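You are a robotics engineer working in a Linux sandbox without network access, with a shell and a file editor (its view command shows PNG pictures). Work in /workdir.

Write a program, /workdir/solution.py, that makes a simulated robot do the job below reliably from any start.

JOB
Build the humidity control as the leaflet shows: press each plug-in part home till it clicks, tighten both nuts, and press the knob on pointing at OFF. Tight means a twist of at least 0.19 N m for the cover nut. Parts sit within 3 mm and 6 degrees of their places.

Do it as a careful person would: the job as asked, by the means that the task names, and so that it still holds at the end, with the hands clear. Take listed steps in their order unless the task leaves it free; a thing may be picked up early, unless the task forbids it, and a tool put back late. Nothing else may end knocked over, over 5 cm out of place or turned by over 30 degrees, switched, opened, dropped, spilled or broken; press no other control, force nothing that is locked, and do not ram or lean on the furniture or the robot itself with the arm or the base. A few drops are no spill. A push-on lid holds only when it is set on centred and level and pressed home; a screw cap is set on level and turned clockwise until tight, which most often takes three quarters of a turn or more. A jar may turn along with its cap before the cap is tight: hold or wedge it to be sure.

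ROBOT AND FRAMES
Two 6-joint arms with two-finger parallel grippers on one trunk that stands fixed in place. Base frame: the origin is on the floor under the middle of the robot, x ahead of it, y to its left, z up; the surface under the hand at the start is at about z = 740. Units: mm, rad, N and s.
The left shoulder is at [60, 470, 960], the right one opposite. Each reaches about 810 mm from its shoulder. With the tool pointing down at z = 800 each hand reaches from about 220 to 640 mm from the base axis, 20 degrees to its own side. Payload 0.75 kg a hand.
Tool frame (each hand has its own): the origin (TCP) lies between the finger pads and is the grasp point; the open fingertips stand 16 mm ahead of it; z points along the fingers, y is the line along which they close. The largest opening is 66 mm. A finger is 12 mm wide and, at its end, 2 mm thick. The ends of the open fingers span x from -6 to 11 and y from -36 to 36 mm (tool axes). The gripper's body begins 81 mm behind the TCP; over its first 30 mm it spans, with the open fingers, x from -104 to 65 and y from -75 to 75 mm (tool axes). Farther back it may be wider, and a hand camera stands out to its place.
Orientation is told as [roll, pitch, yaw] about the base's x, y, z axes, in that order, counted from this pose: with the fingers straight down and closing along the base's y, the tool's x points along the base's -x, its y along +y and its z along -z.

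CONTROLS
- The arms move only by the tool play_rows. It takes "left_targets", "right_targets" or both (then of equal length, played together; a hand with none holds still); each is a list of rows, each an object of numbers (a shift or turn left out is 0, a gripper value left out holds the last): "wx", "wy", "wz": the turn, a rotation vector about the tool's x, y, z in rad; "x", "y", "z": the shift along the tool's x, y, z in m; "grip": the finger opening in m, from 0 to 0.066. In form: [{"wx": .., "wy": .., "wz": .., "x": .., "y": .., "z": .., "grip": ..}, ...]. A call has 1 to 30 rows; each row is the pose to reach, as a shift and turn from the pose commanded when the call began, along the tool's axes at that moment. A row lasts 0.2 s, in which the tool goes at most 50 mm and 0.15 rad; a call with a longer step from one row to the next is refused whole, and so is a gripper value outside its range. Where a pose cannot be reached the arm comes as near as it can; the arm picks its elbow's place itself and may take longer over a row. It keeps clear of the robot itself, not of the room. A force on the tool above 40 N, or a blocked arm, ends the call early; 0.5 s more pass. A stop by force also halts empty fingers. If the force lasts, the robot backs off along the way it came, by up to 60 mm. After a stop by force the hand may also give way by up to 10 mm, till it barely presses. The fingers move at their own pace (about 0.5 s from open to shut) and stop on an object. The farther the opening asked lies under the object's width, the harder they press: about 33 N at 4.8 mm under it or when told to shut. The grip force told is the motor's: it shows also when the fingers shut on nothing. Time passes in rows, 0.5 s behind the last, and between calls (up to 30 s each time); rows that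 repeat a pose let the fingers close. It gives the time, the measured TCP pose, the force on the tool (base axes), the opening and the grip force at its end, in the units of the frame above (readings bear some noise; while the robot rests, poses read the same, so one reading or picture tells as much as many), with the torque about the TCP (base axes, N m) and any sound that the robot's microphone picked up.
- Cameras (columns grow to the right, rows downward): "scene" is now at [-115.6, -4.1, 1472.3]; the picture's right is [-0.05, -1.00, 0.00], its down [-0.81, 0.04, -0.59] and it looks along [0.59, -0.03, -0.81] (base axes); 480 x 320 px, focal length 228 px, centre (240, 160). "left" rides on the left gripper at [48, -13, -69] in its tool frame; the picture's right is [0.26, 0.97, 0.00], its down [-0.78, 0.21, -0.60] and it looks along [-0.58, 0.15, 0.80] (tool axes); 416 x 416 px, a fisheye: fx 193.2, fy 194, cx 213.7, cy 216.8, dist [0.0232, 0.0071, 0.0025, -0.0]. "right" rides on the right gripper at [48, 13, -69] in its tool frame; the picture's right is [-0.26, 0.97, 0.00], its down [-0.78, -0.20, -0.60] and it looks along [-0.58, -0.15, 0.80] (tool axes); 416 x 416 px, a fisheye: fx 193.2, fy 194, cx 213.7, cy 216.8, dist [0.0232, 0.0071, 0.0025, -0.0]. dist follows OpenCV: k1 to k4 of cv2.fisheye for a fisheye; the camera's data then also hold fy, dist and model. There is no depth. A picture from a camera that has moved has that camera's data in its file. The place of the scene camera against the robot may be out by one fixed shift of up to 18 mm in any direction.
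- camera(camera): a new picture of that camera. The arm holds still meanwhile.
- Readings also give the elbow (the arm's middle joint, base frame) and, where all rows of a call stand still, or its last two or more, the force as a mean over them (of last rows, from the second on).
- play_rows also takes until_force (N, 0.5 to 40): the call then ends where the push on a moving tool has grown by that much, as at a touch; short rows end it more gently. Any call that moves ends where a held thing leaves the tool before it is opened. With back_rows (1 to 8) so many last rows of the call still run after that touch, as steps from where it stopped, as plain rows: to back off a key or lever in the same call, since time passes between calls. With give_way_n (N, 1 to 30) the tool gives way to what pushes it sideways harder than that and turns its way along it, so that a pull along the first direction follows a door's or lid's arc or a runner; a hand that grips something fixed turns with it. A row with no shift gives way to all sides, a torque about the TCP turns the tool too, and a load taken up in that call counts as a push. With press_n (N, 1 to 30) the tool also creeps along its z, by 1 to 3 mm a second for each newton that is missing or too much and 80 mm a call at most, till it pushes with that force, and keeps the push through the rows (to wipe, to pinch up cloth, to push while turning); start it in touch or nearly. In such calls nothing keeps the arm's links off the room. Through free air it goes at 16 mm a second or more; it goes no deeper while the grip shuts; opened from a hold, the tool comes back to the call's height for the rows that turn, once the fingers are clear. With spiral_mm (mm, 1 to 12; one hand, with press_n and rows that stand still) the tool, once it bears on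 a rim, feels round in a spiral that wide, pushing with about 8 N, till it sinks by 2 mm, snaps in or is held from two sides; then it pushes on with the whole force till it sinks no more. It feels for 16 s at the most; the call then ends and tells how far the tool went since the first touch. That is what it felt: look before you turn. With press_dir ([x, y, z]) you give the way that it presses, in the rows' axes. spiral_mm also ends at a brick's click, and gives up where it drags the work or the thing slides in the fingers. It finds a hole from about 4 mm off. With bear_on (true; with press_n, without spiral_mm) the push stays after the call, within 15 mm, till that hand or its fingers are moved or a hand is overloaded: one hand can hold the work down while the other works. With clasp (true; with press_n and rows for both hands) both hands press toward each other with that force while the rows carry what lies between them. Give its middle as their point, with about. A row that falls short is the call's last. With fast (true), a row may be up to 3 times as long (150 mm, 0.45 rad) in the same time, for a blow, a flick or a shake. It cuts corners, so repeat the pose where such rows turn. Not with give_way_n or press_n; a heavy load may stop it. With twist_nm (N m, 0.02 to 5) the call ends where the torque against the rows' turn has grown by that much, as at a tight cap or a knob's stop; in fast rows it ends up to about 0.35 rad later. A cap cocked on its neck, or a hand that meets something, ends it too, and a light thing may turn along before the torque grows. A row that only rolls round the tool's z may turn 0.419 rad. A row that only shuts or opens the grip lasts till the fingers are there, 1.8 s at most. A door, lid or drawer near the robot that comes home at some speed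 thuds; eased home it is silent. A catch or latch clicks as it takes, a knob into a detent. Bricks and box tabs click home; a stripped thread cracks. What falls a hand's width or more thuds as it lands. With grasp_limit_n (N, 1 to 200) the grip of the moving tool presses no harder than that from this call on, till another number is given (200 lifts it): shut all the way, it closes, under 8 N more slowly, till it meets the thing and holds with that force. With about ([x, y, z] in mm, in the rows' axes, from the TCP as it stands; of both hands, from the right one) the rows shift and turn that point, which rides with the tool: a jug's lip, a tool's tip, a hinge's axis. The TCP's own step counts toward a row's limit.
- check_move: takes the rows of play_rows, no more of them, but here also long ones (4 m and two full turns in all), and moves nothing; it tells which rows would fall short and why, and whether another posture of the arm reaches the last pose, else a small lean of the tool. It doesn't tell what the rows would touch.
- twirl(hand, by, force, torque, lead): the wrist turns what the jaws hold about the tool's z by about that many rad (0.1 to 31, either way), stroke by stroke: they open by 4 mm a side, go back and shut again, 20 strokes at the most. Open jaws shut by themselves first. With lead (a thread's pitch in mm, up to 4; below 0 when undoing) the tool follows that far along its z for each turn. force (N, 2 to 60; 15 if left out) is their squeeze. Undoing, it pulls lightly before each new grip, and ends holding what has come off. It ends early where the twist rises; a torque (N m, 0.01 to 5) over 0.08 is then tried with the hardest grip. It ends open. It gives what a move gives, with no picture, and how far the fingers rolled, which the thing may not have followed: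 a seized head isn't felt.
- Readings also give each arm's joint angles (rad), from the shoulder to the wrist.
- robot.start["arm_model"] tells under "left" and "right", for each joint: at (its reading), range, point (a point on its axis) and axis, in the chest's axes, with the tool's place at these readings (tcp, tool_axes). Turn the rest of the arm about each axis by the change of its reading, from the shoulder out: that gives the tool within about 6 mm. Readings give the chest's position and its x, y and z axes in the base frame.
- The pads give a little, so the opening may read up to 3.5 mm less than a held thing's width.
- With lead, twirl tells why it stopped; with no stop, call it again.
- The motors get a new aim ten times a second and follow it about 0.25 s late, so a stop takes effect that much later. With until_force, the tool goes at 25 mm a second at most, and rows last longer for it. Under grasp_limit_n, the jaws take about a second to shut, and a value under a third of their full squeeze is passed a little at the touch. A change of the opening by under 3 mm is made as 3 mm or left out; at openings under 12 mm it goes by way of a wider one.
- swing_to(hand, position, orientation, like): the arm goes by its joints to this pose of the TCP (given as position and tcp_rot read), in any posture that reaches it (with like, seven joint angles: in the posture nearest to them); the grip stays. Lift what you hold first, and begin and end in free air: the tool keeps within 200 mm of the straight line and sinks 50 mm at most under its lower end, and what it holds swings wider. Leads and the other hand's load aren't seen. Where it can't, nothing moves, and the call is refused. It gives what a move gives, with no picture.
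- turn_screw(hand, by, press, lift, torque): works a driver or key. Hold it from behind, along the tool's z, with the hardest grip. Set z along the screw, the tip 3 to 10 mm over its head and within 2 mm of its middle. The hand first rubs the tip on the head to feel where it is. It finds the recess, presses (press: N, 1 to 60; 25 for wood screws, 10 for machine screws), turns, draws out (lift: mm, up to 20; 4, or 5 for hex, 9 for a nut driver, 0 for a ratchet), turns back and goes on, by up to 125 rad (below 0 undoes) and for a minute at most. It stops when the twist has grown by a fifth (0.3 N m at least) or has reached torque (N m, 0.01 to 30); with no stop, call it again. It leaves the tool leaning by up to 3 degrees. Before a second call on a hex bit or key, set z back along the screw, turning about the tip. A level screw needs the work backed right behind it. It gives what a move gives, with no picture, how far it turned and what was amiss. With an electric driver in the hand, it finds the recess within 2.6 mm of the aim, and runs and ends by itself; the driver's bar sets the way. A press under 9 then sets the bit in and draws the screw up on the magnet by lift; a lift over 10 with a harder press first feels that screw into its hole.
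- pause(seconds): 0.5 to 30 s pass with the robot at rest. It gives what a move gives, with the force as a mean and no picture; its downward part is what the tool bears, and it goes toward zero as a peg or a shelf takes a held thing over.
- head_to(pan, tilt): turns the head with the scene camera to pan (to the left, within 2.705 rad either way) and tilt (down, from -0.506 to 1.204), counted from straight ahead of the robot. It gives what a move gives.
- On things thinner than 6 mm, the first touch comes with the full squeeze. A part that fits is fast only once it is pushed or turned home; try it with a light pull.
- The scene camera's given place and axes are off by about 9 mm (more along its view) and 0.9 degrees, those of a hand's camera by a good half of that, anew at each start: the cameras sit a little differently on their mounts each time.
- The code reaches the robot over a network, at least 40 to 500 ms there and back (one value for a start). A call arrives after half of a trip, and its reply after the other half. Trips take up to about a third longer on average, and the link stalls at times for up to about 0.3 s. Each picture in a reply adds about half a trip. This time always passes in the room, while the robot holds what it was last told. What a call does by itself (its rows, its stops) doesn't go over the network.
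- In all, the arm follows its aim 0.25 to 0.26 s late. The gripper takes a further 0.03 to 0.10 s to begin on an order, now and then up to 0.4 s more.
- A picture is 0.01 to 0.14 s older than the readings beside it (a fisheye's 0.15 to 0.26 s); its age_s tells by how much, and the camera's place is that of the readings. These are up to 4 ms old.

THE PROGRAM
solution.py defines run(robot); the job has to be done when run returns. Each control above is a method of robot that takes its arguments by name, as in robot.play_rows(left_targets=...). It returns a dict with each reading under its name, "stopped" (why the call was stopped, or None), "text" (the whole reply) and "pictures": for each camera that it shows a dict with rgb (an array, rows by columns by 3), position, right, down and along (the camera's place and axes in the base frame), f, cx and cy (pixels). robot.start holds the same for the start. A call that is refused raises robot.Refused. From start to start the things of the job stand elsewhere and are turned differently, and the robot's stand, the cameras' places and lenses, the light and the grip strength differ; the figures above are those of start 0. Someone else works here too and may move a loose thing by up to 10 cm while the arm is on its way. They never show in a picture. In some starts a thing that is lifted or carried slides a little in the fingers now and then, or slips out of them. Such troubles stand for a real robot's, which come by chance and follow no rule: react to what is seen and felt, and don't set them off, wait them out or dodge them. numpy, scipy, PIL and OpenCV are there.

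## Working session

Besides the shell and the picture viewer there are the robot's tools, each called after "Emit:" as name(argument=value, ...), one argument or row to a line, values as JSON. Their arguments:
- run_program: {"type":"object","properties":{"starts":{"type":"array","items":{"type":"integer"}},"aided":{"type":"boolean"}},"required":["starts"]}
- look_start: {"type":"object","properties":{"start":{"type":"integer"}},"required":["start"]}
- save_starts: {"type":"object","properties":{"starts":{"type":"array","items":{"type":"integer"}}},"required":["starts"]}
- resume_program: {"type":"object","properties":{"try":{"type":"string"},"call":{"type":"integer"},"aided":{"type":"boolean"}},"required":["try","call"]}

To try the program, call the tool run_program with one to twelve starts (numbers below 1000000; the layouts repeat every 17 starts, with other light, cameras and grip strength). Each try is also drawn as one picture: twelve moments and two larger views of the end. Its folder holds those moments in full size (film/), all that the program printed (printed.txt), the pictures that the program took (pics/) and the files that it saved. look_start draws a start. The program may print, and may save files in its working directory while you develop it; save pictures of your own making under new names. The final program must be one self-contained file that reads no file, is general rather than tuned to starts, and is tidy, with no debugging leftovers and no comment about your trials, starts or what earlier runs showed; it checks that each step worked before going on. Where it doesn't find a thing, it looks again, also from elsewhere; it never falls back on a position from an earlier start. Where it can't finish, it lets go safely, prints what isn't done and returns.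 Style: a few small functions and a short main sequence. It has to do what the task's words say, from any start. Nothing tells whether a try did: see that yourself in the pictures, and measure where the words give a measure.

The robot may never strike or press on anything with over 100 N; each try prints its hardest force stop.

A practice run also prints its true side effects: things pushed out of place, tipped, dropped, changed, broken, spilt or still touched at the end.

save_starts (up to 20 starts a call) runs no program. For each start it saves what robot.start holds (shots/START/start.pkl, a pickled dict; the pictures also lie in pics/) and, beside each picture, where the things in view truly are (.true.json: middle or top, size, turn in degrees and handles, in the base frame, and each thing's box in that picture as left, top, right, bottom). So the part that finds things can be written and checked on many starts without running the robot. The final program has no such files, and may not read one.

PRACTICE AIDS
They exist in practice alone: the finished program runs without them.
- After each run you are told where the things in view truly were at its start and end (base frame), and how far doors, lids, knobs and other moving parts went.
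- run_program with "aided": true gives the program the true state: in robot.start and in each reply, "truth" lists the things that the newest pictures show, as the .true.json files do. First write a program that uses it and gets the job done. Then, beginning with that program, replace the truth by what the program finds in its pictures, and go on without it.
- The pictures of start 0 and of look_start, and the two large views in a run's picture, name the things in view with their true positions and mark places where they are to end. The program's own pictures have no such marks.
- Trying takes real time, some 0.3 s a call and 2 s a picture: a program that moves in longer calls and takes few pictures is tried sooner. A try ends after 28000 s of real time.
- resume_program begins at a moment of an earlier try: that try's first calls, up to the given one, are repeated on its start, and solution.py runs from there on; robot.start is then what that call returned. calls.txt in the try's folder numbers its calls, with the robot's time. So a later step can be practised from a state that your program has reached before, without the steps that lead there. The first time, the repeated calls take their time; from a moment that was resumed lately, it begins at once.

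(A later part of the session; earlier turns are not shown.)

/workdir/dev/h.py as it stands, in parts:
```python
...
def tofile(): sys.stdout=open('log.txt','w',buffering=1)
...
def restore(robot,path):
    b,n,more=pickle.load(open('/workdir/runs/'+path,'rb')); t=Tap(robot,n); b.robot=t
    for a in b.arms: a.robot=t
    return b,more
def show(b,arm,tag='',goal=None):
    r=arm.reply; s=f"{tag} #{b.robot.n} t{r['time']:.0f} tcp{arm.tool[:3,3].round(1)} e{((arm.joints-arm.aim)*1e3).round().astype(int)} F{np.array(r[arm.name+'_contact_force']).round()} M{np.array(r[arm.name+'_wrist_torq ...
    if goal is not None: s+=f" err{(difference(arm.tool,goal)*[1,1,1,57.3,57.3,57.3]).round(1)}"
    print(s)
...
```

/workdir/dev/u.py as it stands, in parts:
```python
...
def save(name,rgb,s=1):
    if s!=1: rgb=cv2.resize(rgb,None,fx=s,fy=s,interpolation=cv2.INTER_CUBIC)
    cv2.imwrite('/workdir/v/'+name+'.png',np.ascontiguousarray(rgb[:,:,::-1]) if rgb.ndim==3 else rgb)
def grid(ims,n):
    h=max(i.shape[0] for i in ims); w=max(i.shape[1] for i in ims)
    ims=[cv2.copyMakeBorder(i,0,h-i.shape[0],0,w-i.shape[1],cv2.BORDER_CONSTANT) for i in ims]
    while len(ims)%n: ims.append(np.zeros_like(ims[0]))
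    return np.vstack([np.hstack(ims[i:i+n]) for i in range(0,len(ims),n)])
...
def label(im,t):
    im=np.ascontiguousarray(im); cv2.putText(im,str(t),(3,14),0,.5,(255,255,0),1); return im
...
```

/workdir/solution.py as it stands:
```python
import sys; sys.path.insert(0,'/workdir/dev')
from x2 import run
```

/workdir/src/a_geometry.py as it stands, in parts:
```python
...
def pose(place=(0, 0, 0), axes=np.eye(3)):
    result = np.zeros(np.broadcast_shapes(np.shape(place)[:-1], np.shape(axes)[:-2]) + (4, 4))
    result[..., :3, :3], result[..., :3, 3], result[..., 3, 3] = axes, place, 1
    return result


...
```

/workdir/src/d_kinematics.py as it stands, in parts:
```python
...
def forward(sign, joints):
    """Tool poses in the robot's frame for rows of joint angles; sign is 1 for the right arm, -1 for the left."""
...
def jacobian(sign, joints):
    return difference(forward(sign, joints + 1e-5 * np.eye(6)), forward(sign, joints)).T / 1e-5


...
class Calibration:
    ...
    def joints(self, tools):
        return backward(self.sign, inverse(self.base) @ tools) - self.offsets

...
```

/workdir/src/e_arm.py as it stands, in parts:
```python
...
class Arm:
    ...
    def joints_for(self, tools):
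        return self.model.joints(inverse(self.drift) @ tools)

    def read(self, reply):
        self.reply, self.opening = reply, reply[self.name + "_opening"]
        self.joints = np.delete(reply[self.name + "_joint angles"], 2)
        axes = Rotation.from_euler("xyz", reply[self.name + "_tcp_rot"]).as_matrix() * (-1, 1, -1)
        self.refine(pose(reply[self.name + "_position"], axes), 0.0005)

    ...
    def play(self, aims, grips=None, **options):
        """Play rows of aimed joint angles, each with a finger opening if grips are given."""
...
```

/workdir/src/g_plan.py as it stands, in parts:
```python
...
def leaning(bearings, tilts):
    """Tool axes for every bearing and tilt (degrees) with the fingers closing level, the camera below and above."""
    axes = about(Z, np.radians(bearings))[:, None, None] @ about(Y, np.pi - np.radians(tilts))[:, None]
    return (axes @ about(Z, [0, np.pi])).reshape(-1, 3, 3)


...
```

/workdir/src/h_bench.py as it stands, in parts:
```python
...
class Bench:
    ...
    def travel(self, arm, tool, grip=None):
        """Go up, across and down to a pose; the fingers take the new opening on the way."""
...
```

```bash
cd /workdir/runs/009_start8; cat log.txt | cut -c1-230; cd /workdir/dev; cat > mg.py <<'E'
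import sys,cv2,glob; from u import *
d,cols,size=sys.argv[1],int(sys.argv[2]),int(sys.argv[3]); ims=[]
for n in sys.argv[4:]:
    for f in sorted(glob.glob(f'/workdir/runs/{d}/my_{n}.png')): im=cv2.imread(f)[:,:,::-1]; ims.append(label(cv2.resize(im,(size,size*im.shape[0]//im.shape[1]),interpolation=cv2.INTER_AREA),f.split('my_')[1][:-4]))
save('a',grid(ims,cols))
E
python mg.py 009_start8 3 600 'precirc*' 'heldcirc*' pcb67 pcb50 pcbdown stand
```

```text
    step way [ -4  49  14  52 -44 -62] miss [ 4.   2.9  3.6  4.3 10.9 -0.8] err [-4.7 -2.2 -2.8 -0.1  0.9 -0.5] leads [[-2, -16, -12, -26, -16, -10], [4, 9, 8, 0, 6, 23]]
refit 0.7346021644841091 [-0.07  0.01  0.09 -0.07  0.21 -0.03] drift [-0.18 -0.15 -0.2  -0.09 -0.07  0.05]
    step way [ -5  22  -4  19 -22 -29] miss [  2.3   0.    1.8  22.5  -4.4 -24.4] err [-0.  -2.3  0.7 -0.4 -0.4 -0.3] leads [[-4, -16, -14, -26, -12, 0], [4, 9, 8, -10, 6, 23]]
    step way [ -2  22  -1   8 -11 -10] miss [-1.4  4.7 -7.1  6.1 -0.  -8.9] err [ 2.2 -0.5 -0.  -0.2 -0.3 -0.1] leads [[-3, -16, -7, -26, -12, 9], [4, 4, 8, -16, 6, 23]]
    step way [  1  13   7  19 -11 -19] miss [  3.8   0.5  -0.9 -13.7   6.   15.5] err [-2.2 -1.3 -0.8  0.2  0.5 -0.2] leads [[-3, -16, -7, -26, -18, -1], [1, 4, 8, -6, 6, 23]]
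    step way [ -4  -1   1  14  -6 -16] miss [ 1.6 -0.  -0.2 -0.2 -4.   7.3] err [ 0.4 -0.5  0.2 -0.1  0.   0.4] leads [[-5, -16, -7, -26, -14, -8], [1, 4, 9, -6, 6, 23]]
    step way [-2  0  0  0  4 -7] miss [  1.5  -0.   -0.5   8.2   8.  -13.5] err [-1.5 -1.9  0.4 -0.2  0.1 -0.7] leads [[-6, -16, -7, -26, -14, 2], [1, 4, 9, -6, -2, 23]]
    step way [-1  0  1 -8 -8 13] miss [ 0.6  0.2 -0.3  5.2 -3.7 -5.5] err [ 0.7 -0.4  0.3 -0.1 -0.2  0. ] leads [[-7, -16, -7, -31, -10, 2], [1, 4, 9, -6, -2, 28]]
    step way [-1  0  0 -5  4  6] miss [-1.  -0.3  0.4  3.2 -1.1  1.3] err [ 0.5  0.4  0.2 -0.1  0.   0.3] leads [[-6, -16, -7, -35, -10, 2], [1, 4, 9, -6, -1, 27]]
at #58 t101 tcp[ 68.2 259.5  32.7] e[  2   6  -1  22   5 -13] F[ 3. -1. -1.] M[ 0.03 -0.04 -0.03] op31.0 err[ 0.5  0.4  0.2 -0.1  0.   0.3]
gripped #59 t102 tcp[ 67.7 259.2  32.6] e[ 3  5  0 19  5 -7] F[ 2. -1.  1.] M[-0.21 -0.18  0.09] op21.0 err[-0.   0.1  0.1 -0.1  0.2  0.4]
    step way [  0 -26   0 -37  17  42] miss [ 0.3 10.1  2.2 -2.4 -4.5  5.8] err [-1.6  1.2 -6.2  0.3  0.6  0.3] leads [[-6, -26, -7, -32, -10, 2], [1, 4, 9, -6, 4, 21]]
    step way [  0 -43  -2 -58  31  67] miss [ 0.   2.9  0.9 -4.6  3.2  1. ] err [-1.4  0.5 -2.2  0.2  0.3 -0.2] leads [[-6, -29, -8, -28, -10, 2], [1, 4, 9, -6, 0, 20]]
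lifted #61 t106 tcp[ 64.8 260.9  56.2] e[  3  14   0  15   6 -10] F[ 2. -1. -2.] M[ 0.    0.12 -0.1 ] op21.0
hold 0.6613959578979285 [ 0.1  -0.08 -0.6  -0.   -0.63 -0.05] drift [ 0.09 -0.42  0.94  0.13 -0.1   0.02]
CK pcbheld call 62
    step way [ -3  37  25  12 -57 -18] miss [ -3.8   8.2  -8.4 -12.6   9.3   8.9] err [ 2.8  3.4 -3.5  0.7  0.1  0.5] leads [[-2, -29, -8, -28, -19, -7], [1, -4, 17, 4, 0, 20]]
hold 0.6294652883948068 True [ 0.04 -0.01 -0.08 -0.03  0.03 -0.03] drift [-0.38 -0.12 -0.02 -0.01  0.02  0.14]
    step way [  3  -6  10  17 -12 -16] miss [ -0.2   3.3   7.4  -3.8 -11.5   5.2] err [ 0.7  0.6 -4.2  0.  -0.   0.3] leads [[-2, -32, -8, -28, -9, -13], [1, -4, 10, 8, 0, 20]]
    step way [ 0 -3 -7  4 12 -5] miss [ -0.3   4.2 -25.4  -7.7  18.1   8.3] err [ 1.9 -0.5  5.3  0.  -0.2  0.2] leads [[-2, -36, 2, -28, -9, -21], [1, -4, 10, 15, -10, 20]]
    step way [  0  -4  25   8 -18  -8] miss [ -0.2   3.3 -18.4   1.5   7.6  -3.5] err [ 1.3 -1.7  4.5 -0.3 -0.3 -0.2] leads [[-2, -40, 2, -28, -17, -17], [1, -4, 20, 14, -10, 20]]
z72 #69 t117 tcp[ 44.3   1.9 108.3] e[  0  24 -24   8  17  -3] F[ 4. -5. -1.] M[ 0.01  0.09 -0.01] op21.0 err[ 1.3 -1.7  4.5 -0.3 -0.3 -0.2]
hold 0.6598631756367991 True [ 0.09 -0.05 -0.09  0.07  0.16 -0.08] drift [-0.65 -0.77  1.06 -0.14  0.09 -0.1 ]
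    step way [  1  -5  40  -3 -30   1] miss [-0.5  0.7  3.8 -6.7 -7.7 13.7] err [ 1.3  0.7 -1.4 -0.1 -0.   0.7] leads [[-2, -40, 2, -21, -9, -17], [1, -4, 16, 14, -10, 10]]
    step way [  0  -1  -4   7   8 -14] miss [ 1.2  0.3  0.5  7.4 -2.8 -5.4] err [-1.1 -1.5  0.1 -0.3  0.1 -0.2] leads [[-2, -40, 1, -21, -9, -12], [1, -4, 16, 6, -7, 10]]
    step way [-1  0  0 -7  3  5] miss [  1.    0.    4.7 -11.5  -4.5   6.9] err [ 0.6  0.9 -1.7  0.3 -0.3  0.2] leads [[-3, -40, 1, -11, -9, -12], [1, -4, 16, 6, -2, 3]]
z67 #73 t122 tcp[43.6  4.5 97.1] e[ 1 22 -4 -4  3  8] F[-2.  3. -3.] M[-0.14 -0.02  0.04] op21.0 err[ 0.6  0.9 -1.7  0.3 -0.3  0.2]
hold 0.6316150656531585 True [-0.1   0.04  0.11 -0.02 -0.23  0.08] drift [-0.42 -0.07  0.11  0.03  0.01  0.1 ]
    step way [ -1  10  -6  18   1 -14] miss [-0.3 -3.1  5.2  9.8  3.4 -4.8] err [-1.8  0.1 -0.1 -0.1  0.5 -0.2] leads [[-3, -40, -4, -11, -9, -7], [1, -1, 16, -3, -6, 3]]
    step way [  0   3  -5 -10  -3   5] miss [ 0.2 -1.2 -9.6 -8.  14.2  3.2] err [ 0.4  0.7  3.   0.4 -0.1 -0.1] leads [[-3, -40, 6, -3, -19, -7], [1, 0, 16, -3, -6, 0]]
    step way [  0   1  10   8 -14  -3] miss [ 0.4 -1.5 12.5 -3.  -8.6  0.1] err [-0.5  1.  -3.1  0.2 -0.   0. ] leads [[-3, -40, 6, -3, -10, -7], [1, 1, 6, 0, -6, 0]]
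z60 #77 t128 tcp[42.5  4.7 88.7] e[ 1 19  1  0  4  4] F[ 2. -2. -2.] M[-0.14 -0.05  0.02] op21.0 err[-0.5  1.  -3.1  0.2 -0.   0. ]
hold 0.6622960587346001 True [ 0.05 -0.03  0.    0.08  0.1  -0.03] drift [-0.57 -1.03 -0.31 -0.02 -0.02 -0.03]
    step way [  0   3  16   4 -21  -3] miss [-0.  -4.2  4.8  6.6  2.9 -7.4] err [-1.4  0.1  0.8  0.   0.2 -0.3] leads [[-3, -40, 6, -3, -13, 0], [1, 6, 1, -7, -6, 0]]
    step way [ 0  4 -5 -7 -3  7] miss [ 1.2  8.5  2.1 -2.7 -8.4  3.3] err [-0.3 -0.1 -5.9  0.2  0.1  0.1] leads [[-3, -40, 4, 0, -5, 0], [1, -3, 1, -7, -6, -3]]
    step way [-1 -9 -2  3  8 -3] miss [  1.3  -2.3 -11.9  -4.6  10.2   3.5] err [ 0.4 -1.2  5.2 -0.1 -0.2 -0. ] leads [[-4, -38, 14, 0, -5, -3], [1, -3, 1, -2, -16, -3]]
z50 #81 t132 tcp[43.4  2.5 87.1] e[  2  19 -14  -1  16   5] F[-6.  7. -3.] M[-0.13 -0.06  0.03] op21.0 err[ 0.4 -1.1  5.2 -0.1 -0.2 -0.1]
    step way [ -1  10  17   7 -23  -6] miss [-1.7 -5.1 -7.1  4.1  4.  -5.9] err [ 1.5 -0.8  6.1 -0.4 -0.3 -0.2] leads [[-2, -38, 14, 0, -9, 3], [1, 2, 8, -6, -16, -3]]
    step way [ 2  5  7 -4 -4  6] miss [-0.4 -5.3 -2.7  2.8  2.4 -2.6] err [ 0.5 -0.8  4.6 -0.3 -0.2 -0.1] leads [[-2, -38, 14, -3, -11, 3], [2, 8, 11, -6, -16, -1]]
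    step way [ 0  5  3 -3 -2  3] miss [ 0.9 -5.8  5.4 -2.4 -1.4  6.2] err [-0.4  0.   2.  -0.1  0.   0.2] leads [[-2, -38, 14, -1, -10, 3], [2, 13, 6, -6, -16, -7]]
z44 #84 t137 tcp[42.7  3.7 77.8] e[ 1  9 -7  2 12  5] F[ 4. -6. -3.] M[ 0.05  0.05 -0.01] op21.0 err[-0.4  0.   2.  -0.1  0.   0.2]
    step way [ -1  17   0   5 -15 -10] miss [ 1.8 11.4 -1.6 -5.5  1.6 10.2] err [-1.5  0.8 -7.6  0.5  0.5  0.3] leads [[-4, -38, 14, -1, -12, -7], [2, 3, 6, -1, -16, -7]]
    step way [ -2 -11   2   5  -2 -10] miss [ -0.6 -12.3   5.2   4.6   4.2  -1.8] err [-0.3 -0.   6.1 -0.3  0.  -0. ] leads [[-4, -28, 14, -1, -16, -6], [2, 3, 1, -6, -16, -7]]
    step way [ 1 12 -5 -5 -4  2] miss [-0.6 -4.1  5.5  3.4 -4.6  1.2] err [ 0.1 -0.   1.2 -0.3  0.   0.2] leads [[-4, -28, 8, -4, -11, -6], [2, 7, 1, -6, -16, -8]]
z36 #87 t142 tcp[43.1  3.6 69.1] e[ 0  8 -2  6 11  7] F[-3.  2. -2.] M[0.09 0.13 0.04] op21.0 err[ 0.1 -0.   1.2 -0.3  0.   0.2]
    step way [  0  22   0   1 -18  -7] miss [  0.9  18.  -14.7  -2.5   3.6   2.1] err [-0.2 -0.3 -7.   0.3  0.2 -0. ] leads [[-4, -28, 8, -4, -15, -8], [2, -3, 1, -3, -16, -8]]
    step way [ -1 -18  15   3  -4  -2] miss [  1.   15.9  -1.3   0.6 -10.9  -1.8] err [-0.6 -0.1 -9.3  0.2  0.1 -0. ] leads [[-5, -38, 8, -4, -5, -6], [2, -3, 2, -4, -16, -8]]
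    step way [ -1 -16   1  -1  11   2] miss [ 1.   9.1  2.  -2.4 -1.9  2.2] err [-1.3  0.9 -6.9  0.4  0.3  0. ] leads [[-6, -40, 8, -1, -5, -6], [2, -3, 0, -4, -14, -10]]
z24 #90 t147 tcp[41.7  4.6 49. ] e[ 2 29 -3  1  8  9] F[ 1. -2. -5.] M[-0.15 -0.07  0.08] op21.0 err[-1.3  0.9 -6.9  0.4  0.3  0. ]
    step way [ -1  10   1   7 -20  -8] miss [-0.   2.6 -2.9  2.   0.1  0.8] err [ 0.  -0.4 -0.6 -0.1  0.1  0.1] leads [[-6, -40, 8, -1, -5, -7], [2, -5, 3, -6, -14, -10]]
    step way [ 0 -3  3 -2  0 -1] miss [-0.2  2.1 -0.6  3.3 -1.4 -2.8] err [-0.1 -0.2 -1.  -0.1  0.1 -0.1] leads [[-6, -40, 8, -5, -5, -4], [2, -5, 3, -6, -14, -10]]
    step way [ 0 -2  1 -3  1  3] miss [ 0.1 -0.2  9.2  0.  -9.8 -1.1] err [-0.3  0.6 -2.5  0.  -0.1  0. ] leads [[-6, -40, 8, -5, -5, -4], [2, -5, -6, -6, -4, -9]]
z12 #93 t151 tcp[42.8  4.2 41.4] e[ 2 22  3  5 -1  6] F[ 3. -3. -4.] M[-0.13 -0.07  0.  ] op21.0 err[-0.3  0.6 -2.5  0.  -0.1  0. ]
    step way [ 0 14 -9  3 -4 -3] miss [  0.3 -14.1  15.4   4.2  -1.   -9.5] err [-1.4  0.5  3.8  0.  -0.1 -0.4] leads [[-6, -40, -2, -5, -4, 6], [2, 5, -6, -10, -4, -9]]
    step way [  0  14 -15  -4   1   9] miss [  0.5 -10.5   7.5   0.2   1.7  -2.5] err [-0.5  0.   4.1 -0.  -0.1 -0.2] leads [[-6, -40, -9, -5, -4, 6], [2, 15, -6, -10, -6, -7]]
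    step way [ 0 10 -7  0 -2  2] miss [  0.6   8.3 -22.1  -4.5  17.2   7.7] err [ 0.6 -1.   1.2  0.1  0.2  0.1] leads [[-6, -40, 1, -5, -14, 6], [2, 7, -6, -10, -6, -15]]
z4 #96 t156 tcp[43.6  2.6 37. ] e[  2  21 -15   3  22   8] F[-7.  8.  2.] M[-0.17 -0.19  0.15] op21.0 err[ 0.6 -1.   1.2  0.1  0.2  0.1]
    step way [ -1   1  21   6 -25 -10] miss [  0.7  -0.5 -20.2  -6.2  21.5  10. ] err [ 0.8 -1.2  6.   0.   0.1  0.1] leads [[-6, -40, 1, -5, -24, -4], [2, 7, 4, -4, -6, -15]]
    step way [ -1   0  20   6 -21 -10] miss [ 0.4 -4.6 -9.4 -1.4  9.7  4.8] err [ 0.8 -1.3  5.9 -0.2 -0.1  0.1] leads [[-7, -40, 1, -5, -34, -9], [2, 7, 14, -2, -6, -15]]
    step way [  0   5   9   1 -10  -5] miss [ 0.5 -8.7 -0.2  0.5  0.7  2.9] err [ 0.6 -1.3  6.  -0.4 -0.2  0.1] leads [[-7, -40, 1, -5, -34, -12], [2, 16, 14, -3, -6, -15]]
z-1 #99 t160 tcp[43.7  2.3 36.9] e[ 3  8 -7  4 20 15] F[-10.   9.   3.] M[-0.17 -0.25  0.23] op21.0 err[ 0.6 -1.3  6.  -0.4 -0.2  0.1]
pcb at [ 0.46 -0.6   5.67 -0.03 -0.13  0.3 ]
    step way [  0 -48  -8 -11  54  15] miss [  0.1  -6.1  12.8   2.2 -19.9 -16.7] err [ 0.9 -0.8  1.3 -0.3 -0.9 -0.6] leads [[-7, -34, -9, -7, -34, -12], [2, 16, 14, -3, 4, -5]]
0.6880174813035328 [ 0.42 -0.62  5.58  0.01  0.06  0.13]
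    step way [ 10 -46 134 -12 -99  23] miss [ -0.6   5.  -16.9   6.4  -3.   -4.8] err [ 2.9 -2.4  2.1 -0.7 -0.6 -0.2] leads [[-7, -39, -9, -14, -31, -12], [3, 16, 24, -3, 4, 0]]
CK pcb call 107
```

View /workdir/v/a.png

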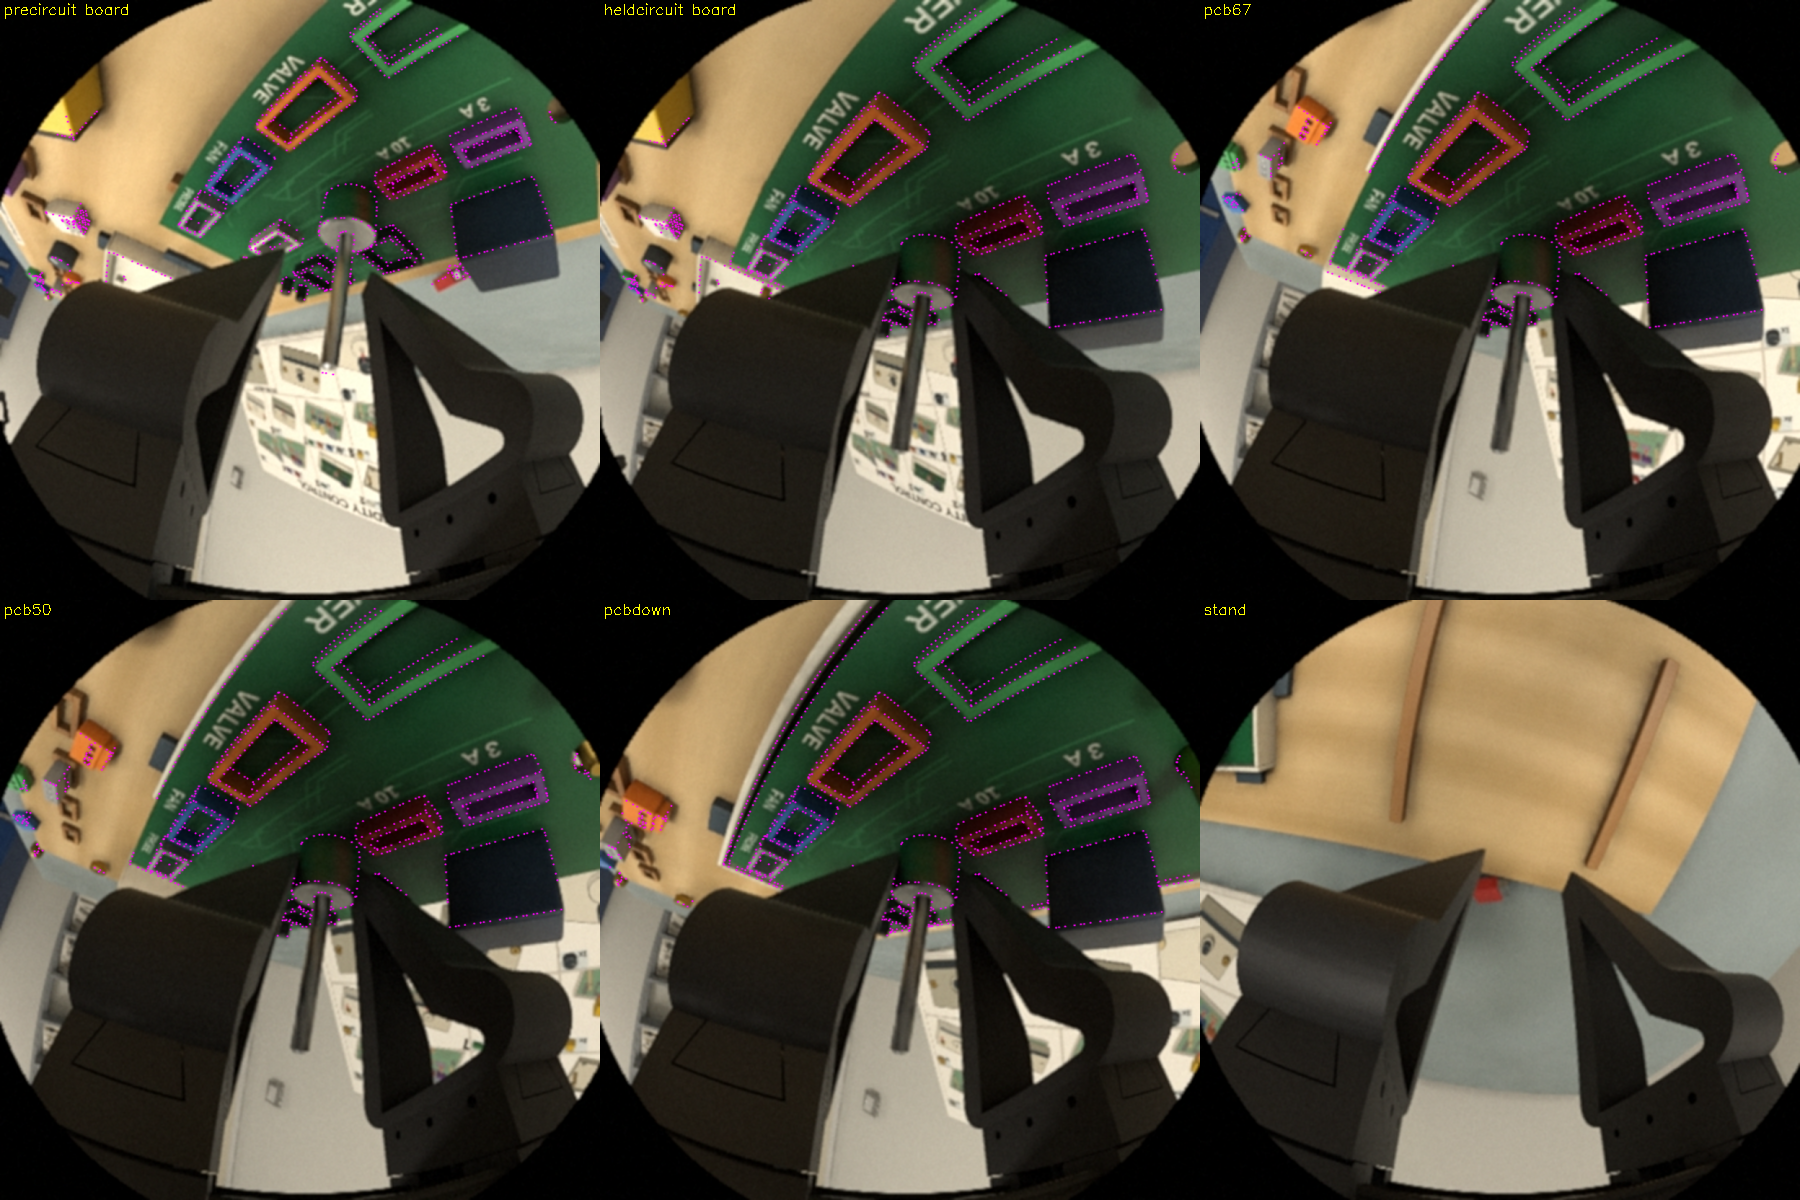

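```bash
cd /workdir; cat > dev/x3.py <<'E'
from h import *
def run(robot):
    tofile(); b,_=restore(robot,'008_start8/ck_survey.pkl'); arm=b.arms[0]; L=[]
    arm.leads=np.array([[-3, -14, -3, -4, -4, -4], [3, 4, 14, 4, 4, 4]]) / 1000
    T=pose((45,0,110),leaning([-50],[35])[0]); b.travel(arm,T); q0=arm.aim.copy(); print(q0)
    def rec(tag): L.append((tag,arm.aim.copy(),arm.joints.copy(),{k:v for k,v in arm.reply.items() if k not in('pictures','text')}))
    rec('start')
    for j in range(6):
        A=[12,30,24,18,18,18][j]; st=A/6
        for d in [st]*6+[-st]*12+[st]*6:
            arm.play([arm.aim+np.eye(6)[j]*d/1000]); rec(f'ramp{j}')
    rng=np.random.default_rng(0)
    for i in range(50):
        q=q0+rng.uniform(-1,1,6)*np.array([8,25,25,15,15,15])/1000
        arm.play([q]); rec('jump')
        if i%5==0: arm.play([q]*3); rec('hold')
    for i in range(50):
        q=q0+rng.uniform(-1,1,6)*np.array([8,25,25,15,15,15])/1000
        arm.play(np.linspace(arm.aim,q,7)[1:]); rec('slow')
    pickle.dump(L,open('L.pkl','wb'))
E
sed -i 's/x2/x3/' solution.py
```

```text
(no output)
```

Emit:
resume_program(
  try="008_start8",
  call=46,
)

```text
start 8: the program ran to its end; ended at 370 s after 258 calls; force stops 0; side effects: none; picture: runs/010_start8/film.png
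truly, at the start (base frame, mm): circuit board middle [540.0, 195.0, 796.0], turned -90.0 degrees; control cover middle [526.0, -391.0, 783.0], turned 94.0 degrees; plug-in relay middle [413.0, 163.0, 763.0], turned -70.0 degrees; plug-in relay middle [331.0, 53.0, 763.0], turned 56.0 degrees; purple fuse middle [375.0, 85.0, 764.0], turned -90.0 degrees; red fuse middle [642.0, 200.0, 750.0], turned 24.0 degrees; humidity sensor middle [411.0, 41.0, 759.0], turned 115.0 degrees; green terminal plug middle [321.0, -239.0, 758.0], turned -80.0 degrees; orange terminal plug middle [399.0, -156.0, 758.0], turned -101.0 degrees; blue terminal plug middle [313.0, -330.0, 758.0], turned 33.0 degrees; grey terminal plug middle [375.0, -200.0, 765.0], turned -90.0 degrees; cover nut middle [415.0, -385.0, 758.0], turned -90.0 degrees; cover nut middle [304.0, -451.0, 752.0], turned 116.0 degrees; control knob middle [398.0, -55.0, 762.0], turned -54.0 degrees; control kit board middle [470.0, -60.0, 750.0], turned -90.0 degrees; control case middle [515.0, -60.0, 787.0], turned -90.0 degrees
truly, at the end (base frame, mm): circuit board middle [540.0, 195.0, 796.0], turned -90.0 degrees; control cover middle [526.0, -391.0, 783.0], turned 94.0 degrees; plug-in relay middle [413.0, 163.0, 763.0], turned -70.0 degrees; plug-in relay middle [331.0, 53.0, 763.0], turned 56.0 degrees; purple fuse middle [375.0, 85.0, 764.0], turned -90.0 degrees; humidity sensor middle [411.0, 41.0, 759.0], turned 115.0 degrees; green terminal plug middle [321.0, -239.0, 758.0], turned -80.0 degrees; orange terminal plug middle [399.0, -156.0, 758.0], turned -101.0 degrees; blue terminal plug middle [313.0, -330.0, 758.0], turned 33.0 degrees; grey terminal plug middle [375.0, -200.0, 765.0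], turned -90.0 degrees; cover nut middle [304.0, -451.0, 752.0], turned 116.0 degrees; control knob middle [398.0, -55.0, 762.0], turned -54.0 degrees; control case middle [515.0, -60.0, 787.0], turned -90.0 degrees; control kit board middle [470.0, -60.0, 750.0], turned -90.0 degrees; humidity control leaflet middle [805.0, -86.0, 873.0], turned -88.0 degrees
```

```bash
cd /workdir/dev; cat ../runs/010_start8/log.txt; python -c "import matplotlib" ; cat > pl.py <<'E'
import numpy as np,cv2
from u import *
COL=[(255,80,80),(80,255,80),(90,150,255),(255,255,60),(255,80,255),(60,255,255),(200,200,200)]
def plot(series,title='',w=560,h=300,dots=True,lines=True):
    im=np.zeros((h,w,3),np.uint8); xs=np.concatenate([s[0] for s in series]); ys=np.concatenate([s[1] for s in series])
    x0,x1,y0,y1=xs.min(),xs.max()+1e-9,ys.min(),ys.max()+1e-9
    f=lambda x,y:(int(40+(x-x0)/(x1-x0)*(w-50)),int(h-20-(y-y0)/(y1-y0)*(h-40)))
    for a,b,ax in((x0,x1,0),(y0,y1,1)):
        st=10**np.floor(np.log10((b-a)/2)); st*=2 if (b-a)/st>10 else 1
        for v in np.arange(np.ceil(a/st)*st,b,st):
            p,q=(f(v,y0),f(v,y1)) if ax==0 else (f(x0,v),f(x1,v)); cv2.line(im,p,q,(50,50,50)); cv2.putText(im,f'{v:.3g}',(p[0]-8,h-5) if ax==0 else (0,p[1]+4),0,.35,(180,180,180))
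    for k,(x,y) in enumerate(series):
        P=[f(a,b) for a,b in zip(x,y)]
        if lines: cv2.polylines(im,[np.array(P)],False,COL[k%7],1,cv2.LINE_AA)
        if dots:
            for p in P: cv2.circle(im,p,2,COL[k%7],-1)
    return label(im,title)
E
cat > t30.py <<'E'
from n import *; from pl import plot
L=pickle.load(open('../runs/010_start8/L.pkl','rb')); q0=L[0][1]
A=np.array([l[1]-q0 for l in L])*1e3; Q=np.array([l[2]-q0 for l in L])*1e3; tag=np.array([l[0] for l in L]); ims=[]
for j in range(6):
    m=tag==f'ramp{j}'; n=np.arange(m.sum()); ims.append(plot([(n,Q[m,k]) for k in range(6)]+[(n,A[m,j])],f'ramp{j}'))
for t in('jump','slow'):
  for j in (1,2,4):
    i=np.flatnonzero(tag==t); ims.append(plot([(A[i,j]-Q[i-1,j],A[i,j]-Q[i,j])],f'{t}{j}: cmd-q before vs after',lines=False))
save('a',grid(ims,3))
E
python t30.py
```

```text
[ 0.87  1.02  0.68 -0.02  0.83  0.02]Traceback (most recent call last):
  File "<string>", line 1, in <module>
    import matplotlib
ModuleNotFoundError: No module named 'matplotlib'
```

View /workdir/v/a.png

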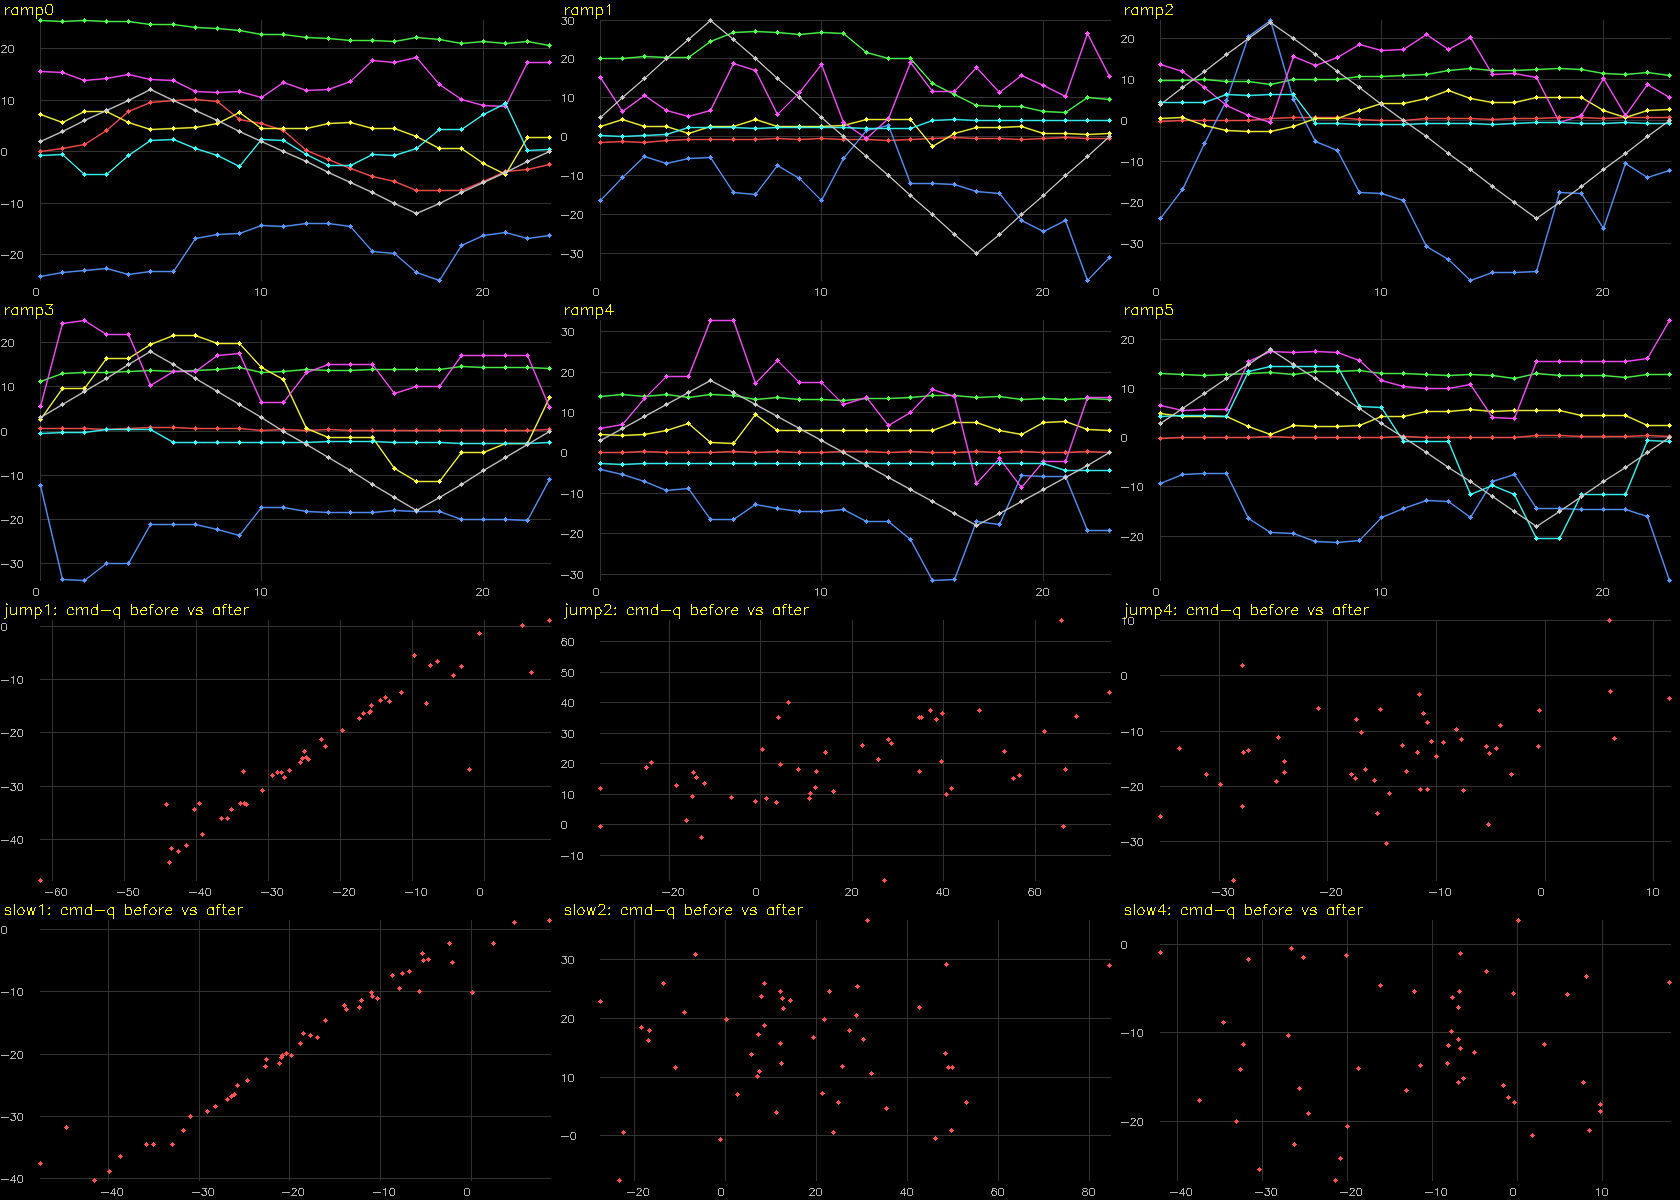

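```bash
cd /workdir; cat > dev/x3.py <<'E'
from h import *
def swing(arm,q):
    T=forward(arm.sign,q)
    arm.read(arm.robot.swing_to(hand=arm.name,position=T[:3,3].tolist(),orientation=Rotation.from_matrix(T[:3,:3]*(-1,1,-1)).as_euler('xyz').tolist(),like=np.insert(q,2,0).tolist())); arm.aim=q
def run(robot):
    tofile(); b,_=restore(robot,'008_start8/ck_survey.pkl'); arm=b.arms[0]; L=[]
    arm.leads=np.array([[-3, -14, -3, -4, -4, -4], [3, 4, 14, 4, 4, 4]]) / 1000
    T=pose((45,0,110),leaning([-50],[35])[0]); b.travel(arm,T); q0=arm.aim.copy(); print(q0)
    def rec(tag): L.append((tag,arm.aim.copy(),arm.joints.copy(),{k:v for k,v in arm.reply.items() if k not in('pictures','text')}))
    rec('start')
    for j in range(6):
        A=[12,30,24,18,18,18][j]; st=A/6
        for d in [st]*6+[-st]*12+[st]*6:
            swing(arm,arm.aim+np.eye(6)[j]*d/1000); rec(f'ramp{j}')
    rng=np.random.default_rng(0)
    for i in range(50):
        q=q0+rng.uniform(-1,1,6)*np.array([8,25,25,15,15,15])/1000
        swing(arm,q); rec('jump')
    for i in range(5):
        q=q0+rng.uniform(-1,1,6)*np.array([8,25,25,15,15,15])/1000
        swing(arm,q); rec('slow'); arm.play([q]*2); rec('slow')
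    pickle.dump(L,open('L.pkl','wb'))
    for z in range(100,15,-10):
        try: swing(arm,arm.joints_for(pose((45,0,z),T[:3,:3]))); show(b,arm,z)
        except Exception as e: print(z,e)
E
```

```text
(no output)
```

Emit:
resume_program(
  try="008_start8",
  call=46,
)

```text
start 8: the program ran to its end; ended at 279 s after 217 calls; force stops 0; side effects: hs case is still touched; picture: runs/011_start8/film.png
truly, at the start (base frame, mm): circuit board middle [540.0, 195.0, 796.0], turned -90.0 degrees; control cover middle [526.0, -391.0, 783.0], turned 94.0 degrees; plug-in relay middle [413.0, 163.0, 763.0], turned -70.0 degrees; plug-in relay middle [331.0, 53.0, 763.0], turned 56.0 degrees; purple fuse middle [375.0, 85.0, 764.0], turned -90.0 degrees; red fuse middle [642.0, 200.0, 750.0], turned 24.0 degrees; humidity sensor middle [411.0, 41.0, 759.0], turned 115.0 degrees; green terminal plug middle [321.0, -239.0, 758.0], turned -80.0 degrees; orange terminal plug middle [399.0, -156.0, 758.0], turned -101.0 degrees; blue terminal plug middle [313.0, -330.0, 758.0], turned 33.0 degrees; grey terminal plug middle [375.0, -200.0, 765.0], turned -90.0 degrees; cover nut middle [415.0, -385.0, 758.0], turned -90.0 degrees; cover nut middle [304.0, -451.0, 752.0], turned 116.0 degrees; control knob middle [398.0, -55.0, 762.0], turned -54.0 degrees; control kit board middle [470.0, -60.0, 750.0], turned -90.0 degrees; control case middle [515.0, -60.0, 787.0], turned -90.0 degrees
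truly, at the end (base frame, mm): circuit board middle [540.0, 195.0, 796.0], turned -90.0 degrees; control cover middle [526.0, -391.0, 783.0], turned 94.0 degrees; plug-in relay middle [413.0, 163.0, 763.0], turned -68.0 degrees; plug-in relay middle [331.0, 53.0, 763.0], turned 54.0 degrees; purple fuse middle [375.0, 85.0, 764.0], turned -90.0 degrees; humidity sensor middle [411.0, 41.0, 759.0], turned 115.0 degrees; green terminal plug middle [321.0, -239.0, 758.0], turned -80.0 degrees; orange terminal plug middle [399.0, -156.0, 758.0], turned -101.0 degrees; blue terminal plug middle [313.0, -330.0, 758.0], turned 33.0 degrees; grey terminal plug middle [375.0, -200.0, 765.0], turned -90.0 degrees; cover nut middle [304.0, -451.0, 752.0], turned 116.0 degrees; control knob middle [398.0, -55.0, 762.0], turned -54.0 degrees; control case middle [515.0, -60.0, 787.0], turned -90.0 degrees; control kit board middle [470.0, -60.0, 750.0], turned -90.0 degrees; humidity control leaflet middle [805.0, -86.0, 873.0], turned -88.0 degrees
```

```bash
cd /workdir/dev; cut -c1-200 ../runs/011_start8/log.txt | uniq | tail -22; sed -i 's/010_/011_/' t30.py; python t30.py
```

```text
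[ 0.87  1.02  0.68 -0.02  0.83  0.02]
100 #255 t272 tcp[41.5  1.4 87.5] e[ 2 12 11  0 -2 -2] F[ 3. -5. -0.] M[0.08 0.1  0.02] op66.0
90 #256 t272 tcp[42.1  0.6 82.8] e[ 3  5 11  0 -3 -2] F[ 2. -2.  1.] M[ 0.13  0.1  -0.02] op66.0
80 #257 t273 tcp[42.2  0.3 73.3] e[ 3  6  7  0 -1 -2] F[ 2. -1.  3.] M[0.12 0.13 0.02] op66.0
70 #258 t274 tcp[42.3  0.9 62.5] e[ 2  8  5  0  1 -2] F[-1.  0.  1.] M[0.1  0.11 0.02] op66.0
60 #259 t275 tcp[42.3  1.  53.4] e[ 2  5  8  0 -1 -2] F[ 0. -0.  1.] M[0.07 0.1  0.04] op66.0
50 #260 t276 tcp[42.1  1.2 43.1] e[ 2  5  9  0 -1 -2] F[ 2. -1.  3.] M[ 0.1   0.12 -0.02] op66.0
40 #261 t277 tcp[42.1  1.6 32.9] e[ 2  4 12  0 -3 -1] F[-0.  0.  2.] M[0.1  0.13 0.02] op66.0
30 #262 t278 tcp[41.5  2.3 21.5] e[ 2  5 13 -1 -1 -1] F[-3.  3.  4.] M[ 0.1   0.16 -0.05] op66.0
20 #263 t279 tcp[42.8  0.7 21.5] e[  2 -12  17  -2  -1  -1] F[-9. 12. 12.] M[ 0.    0.43 -0.28] op66.0
```

View /workdir/v/a.png

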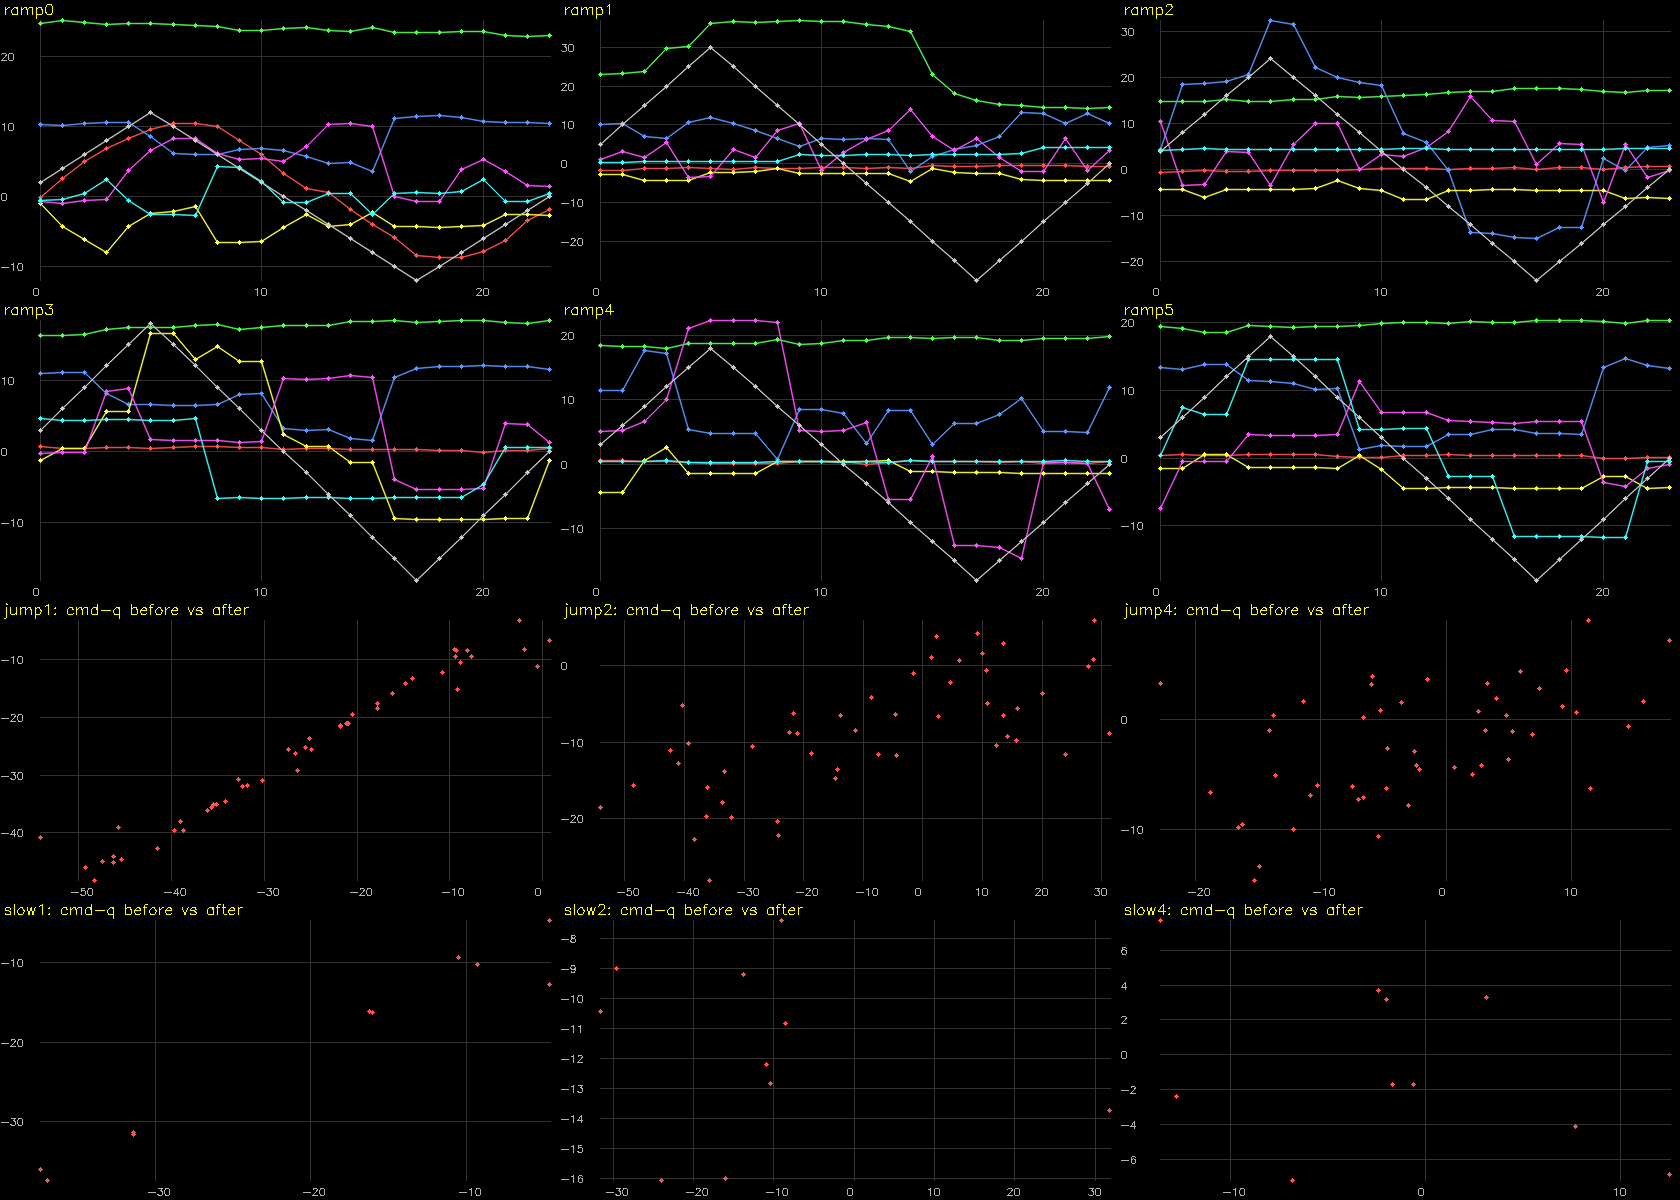

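```bash
cd /workdir/dev; cat > t31.py <<'E'
from n import *; from pl import plot
L=pickle.load(open('../runs/011_start8/L.pkl','rb')); q0=L[0][1]
A=np.array([l[1]-q0 for l in L])*1e3; Q=np.array([l[2]-q0 for l in L])*1e3; tag=np.array([l[0] for l in L]); ims=[]
J=jacobian(-1,q0); J[:3]/=1000
W=np.array([np.r_[l[3]['left_contact_force'],l[3]['left_wrist_torque']] for l in L]); T=-W@J
print(np.linalg.svd(J)[1]); print(W.std(0),T.std(0)); print(np.linalg.svd(W-W.mean(0))[1]/np.sqrt(len(W)))
for j in range(6):
    m=tag==f'ramp{j}'; n=np.arange(m.sum()); e=(A-Q)[m,j]; k=np.polyfit(e,T[m,j],1); print(j,k*1e3,np.corrcoef(e,T[m,j])[0,1])
    ims.append(plot([(n,e),(n,(T[m,j]-k[1])/k[0]),(n,Q[m,j])],f'ramp{j} cmd-q, tau/k, q'))
for j in range(6):
    m=tag!='x'; ims.append(plot([((A-Q)[m,j],T[m,j])],f'tau{j} vs cmd-q',lines=False))
save('a',grid(ims,3))
E
python t31.py
```

```text
[1.9  1.5  1.08 0.39 0.27 0.06]
[4.53 5.35 1.17 0.1  0.09 0.02] [0.37 0.96 1.39 0.08 1.07 0.03]
[6.99 1.17 0.52 0.08 0.04 0.02]
0 [ 58.37 136.2 ] 0.36960920968747046
1 [  45.33 1073.33] 0.595095763577898
2 [ -29.72 -454.19] -0.0818016118995803
3 [ 5.29 21.08] 0.3660807801598247
4 [99.2  75.89] 0.5666381639705338
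5 [ 3.29 10.37] 0.45306678846382037
```

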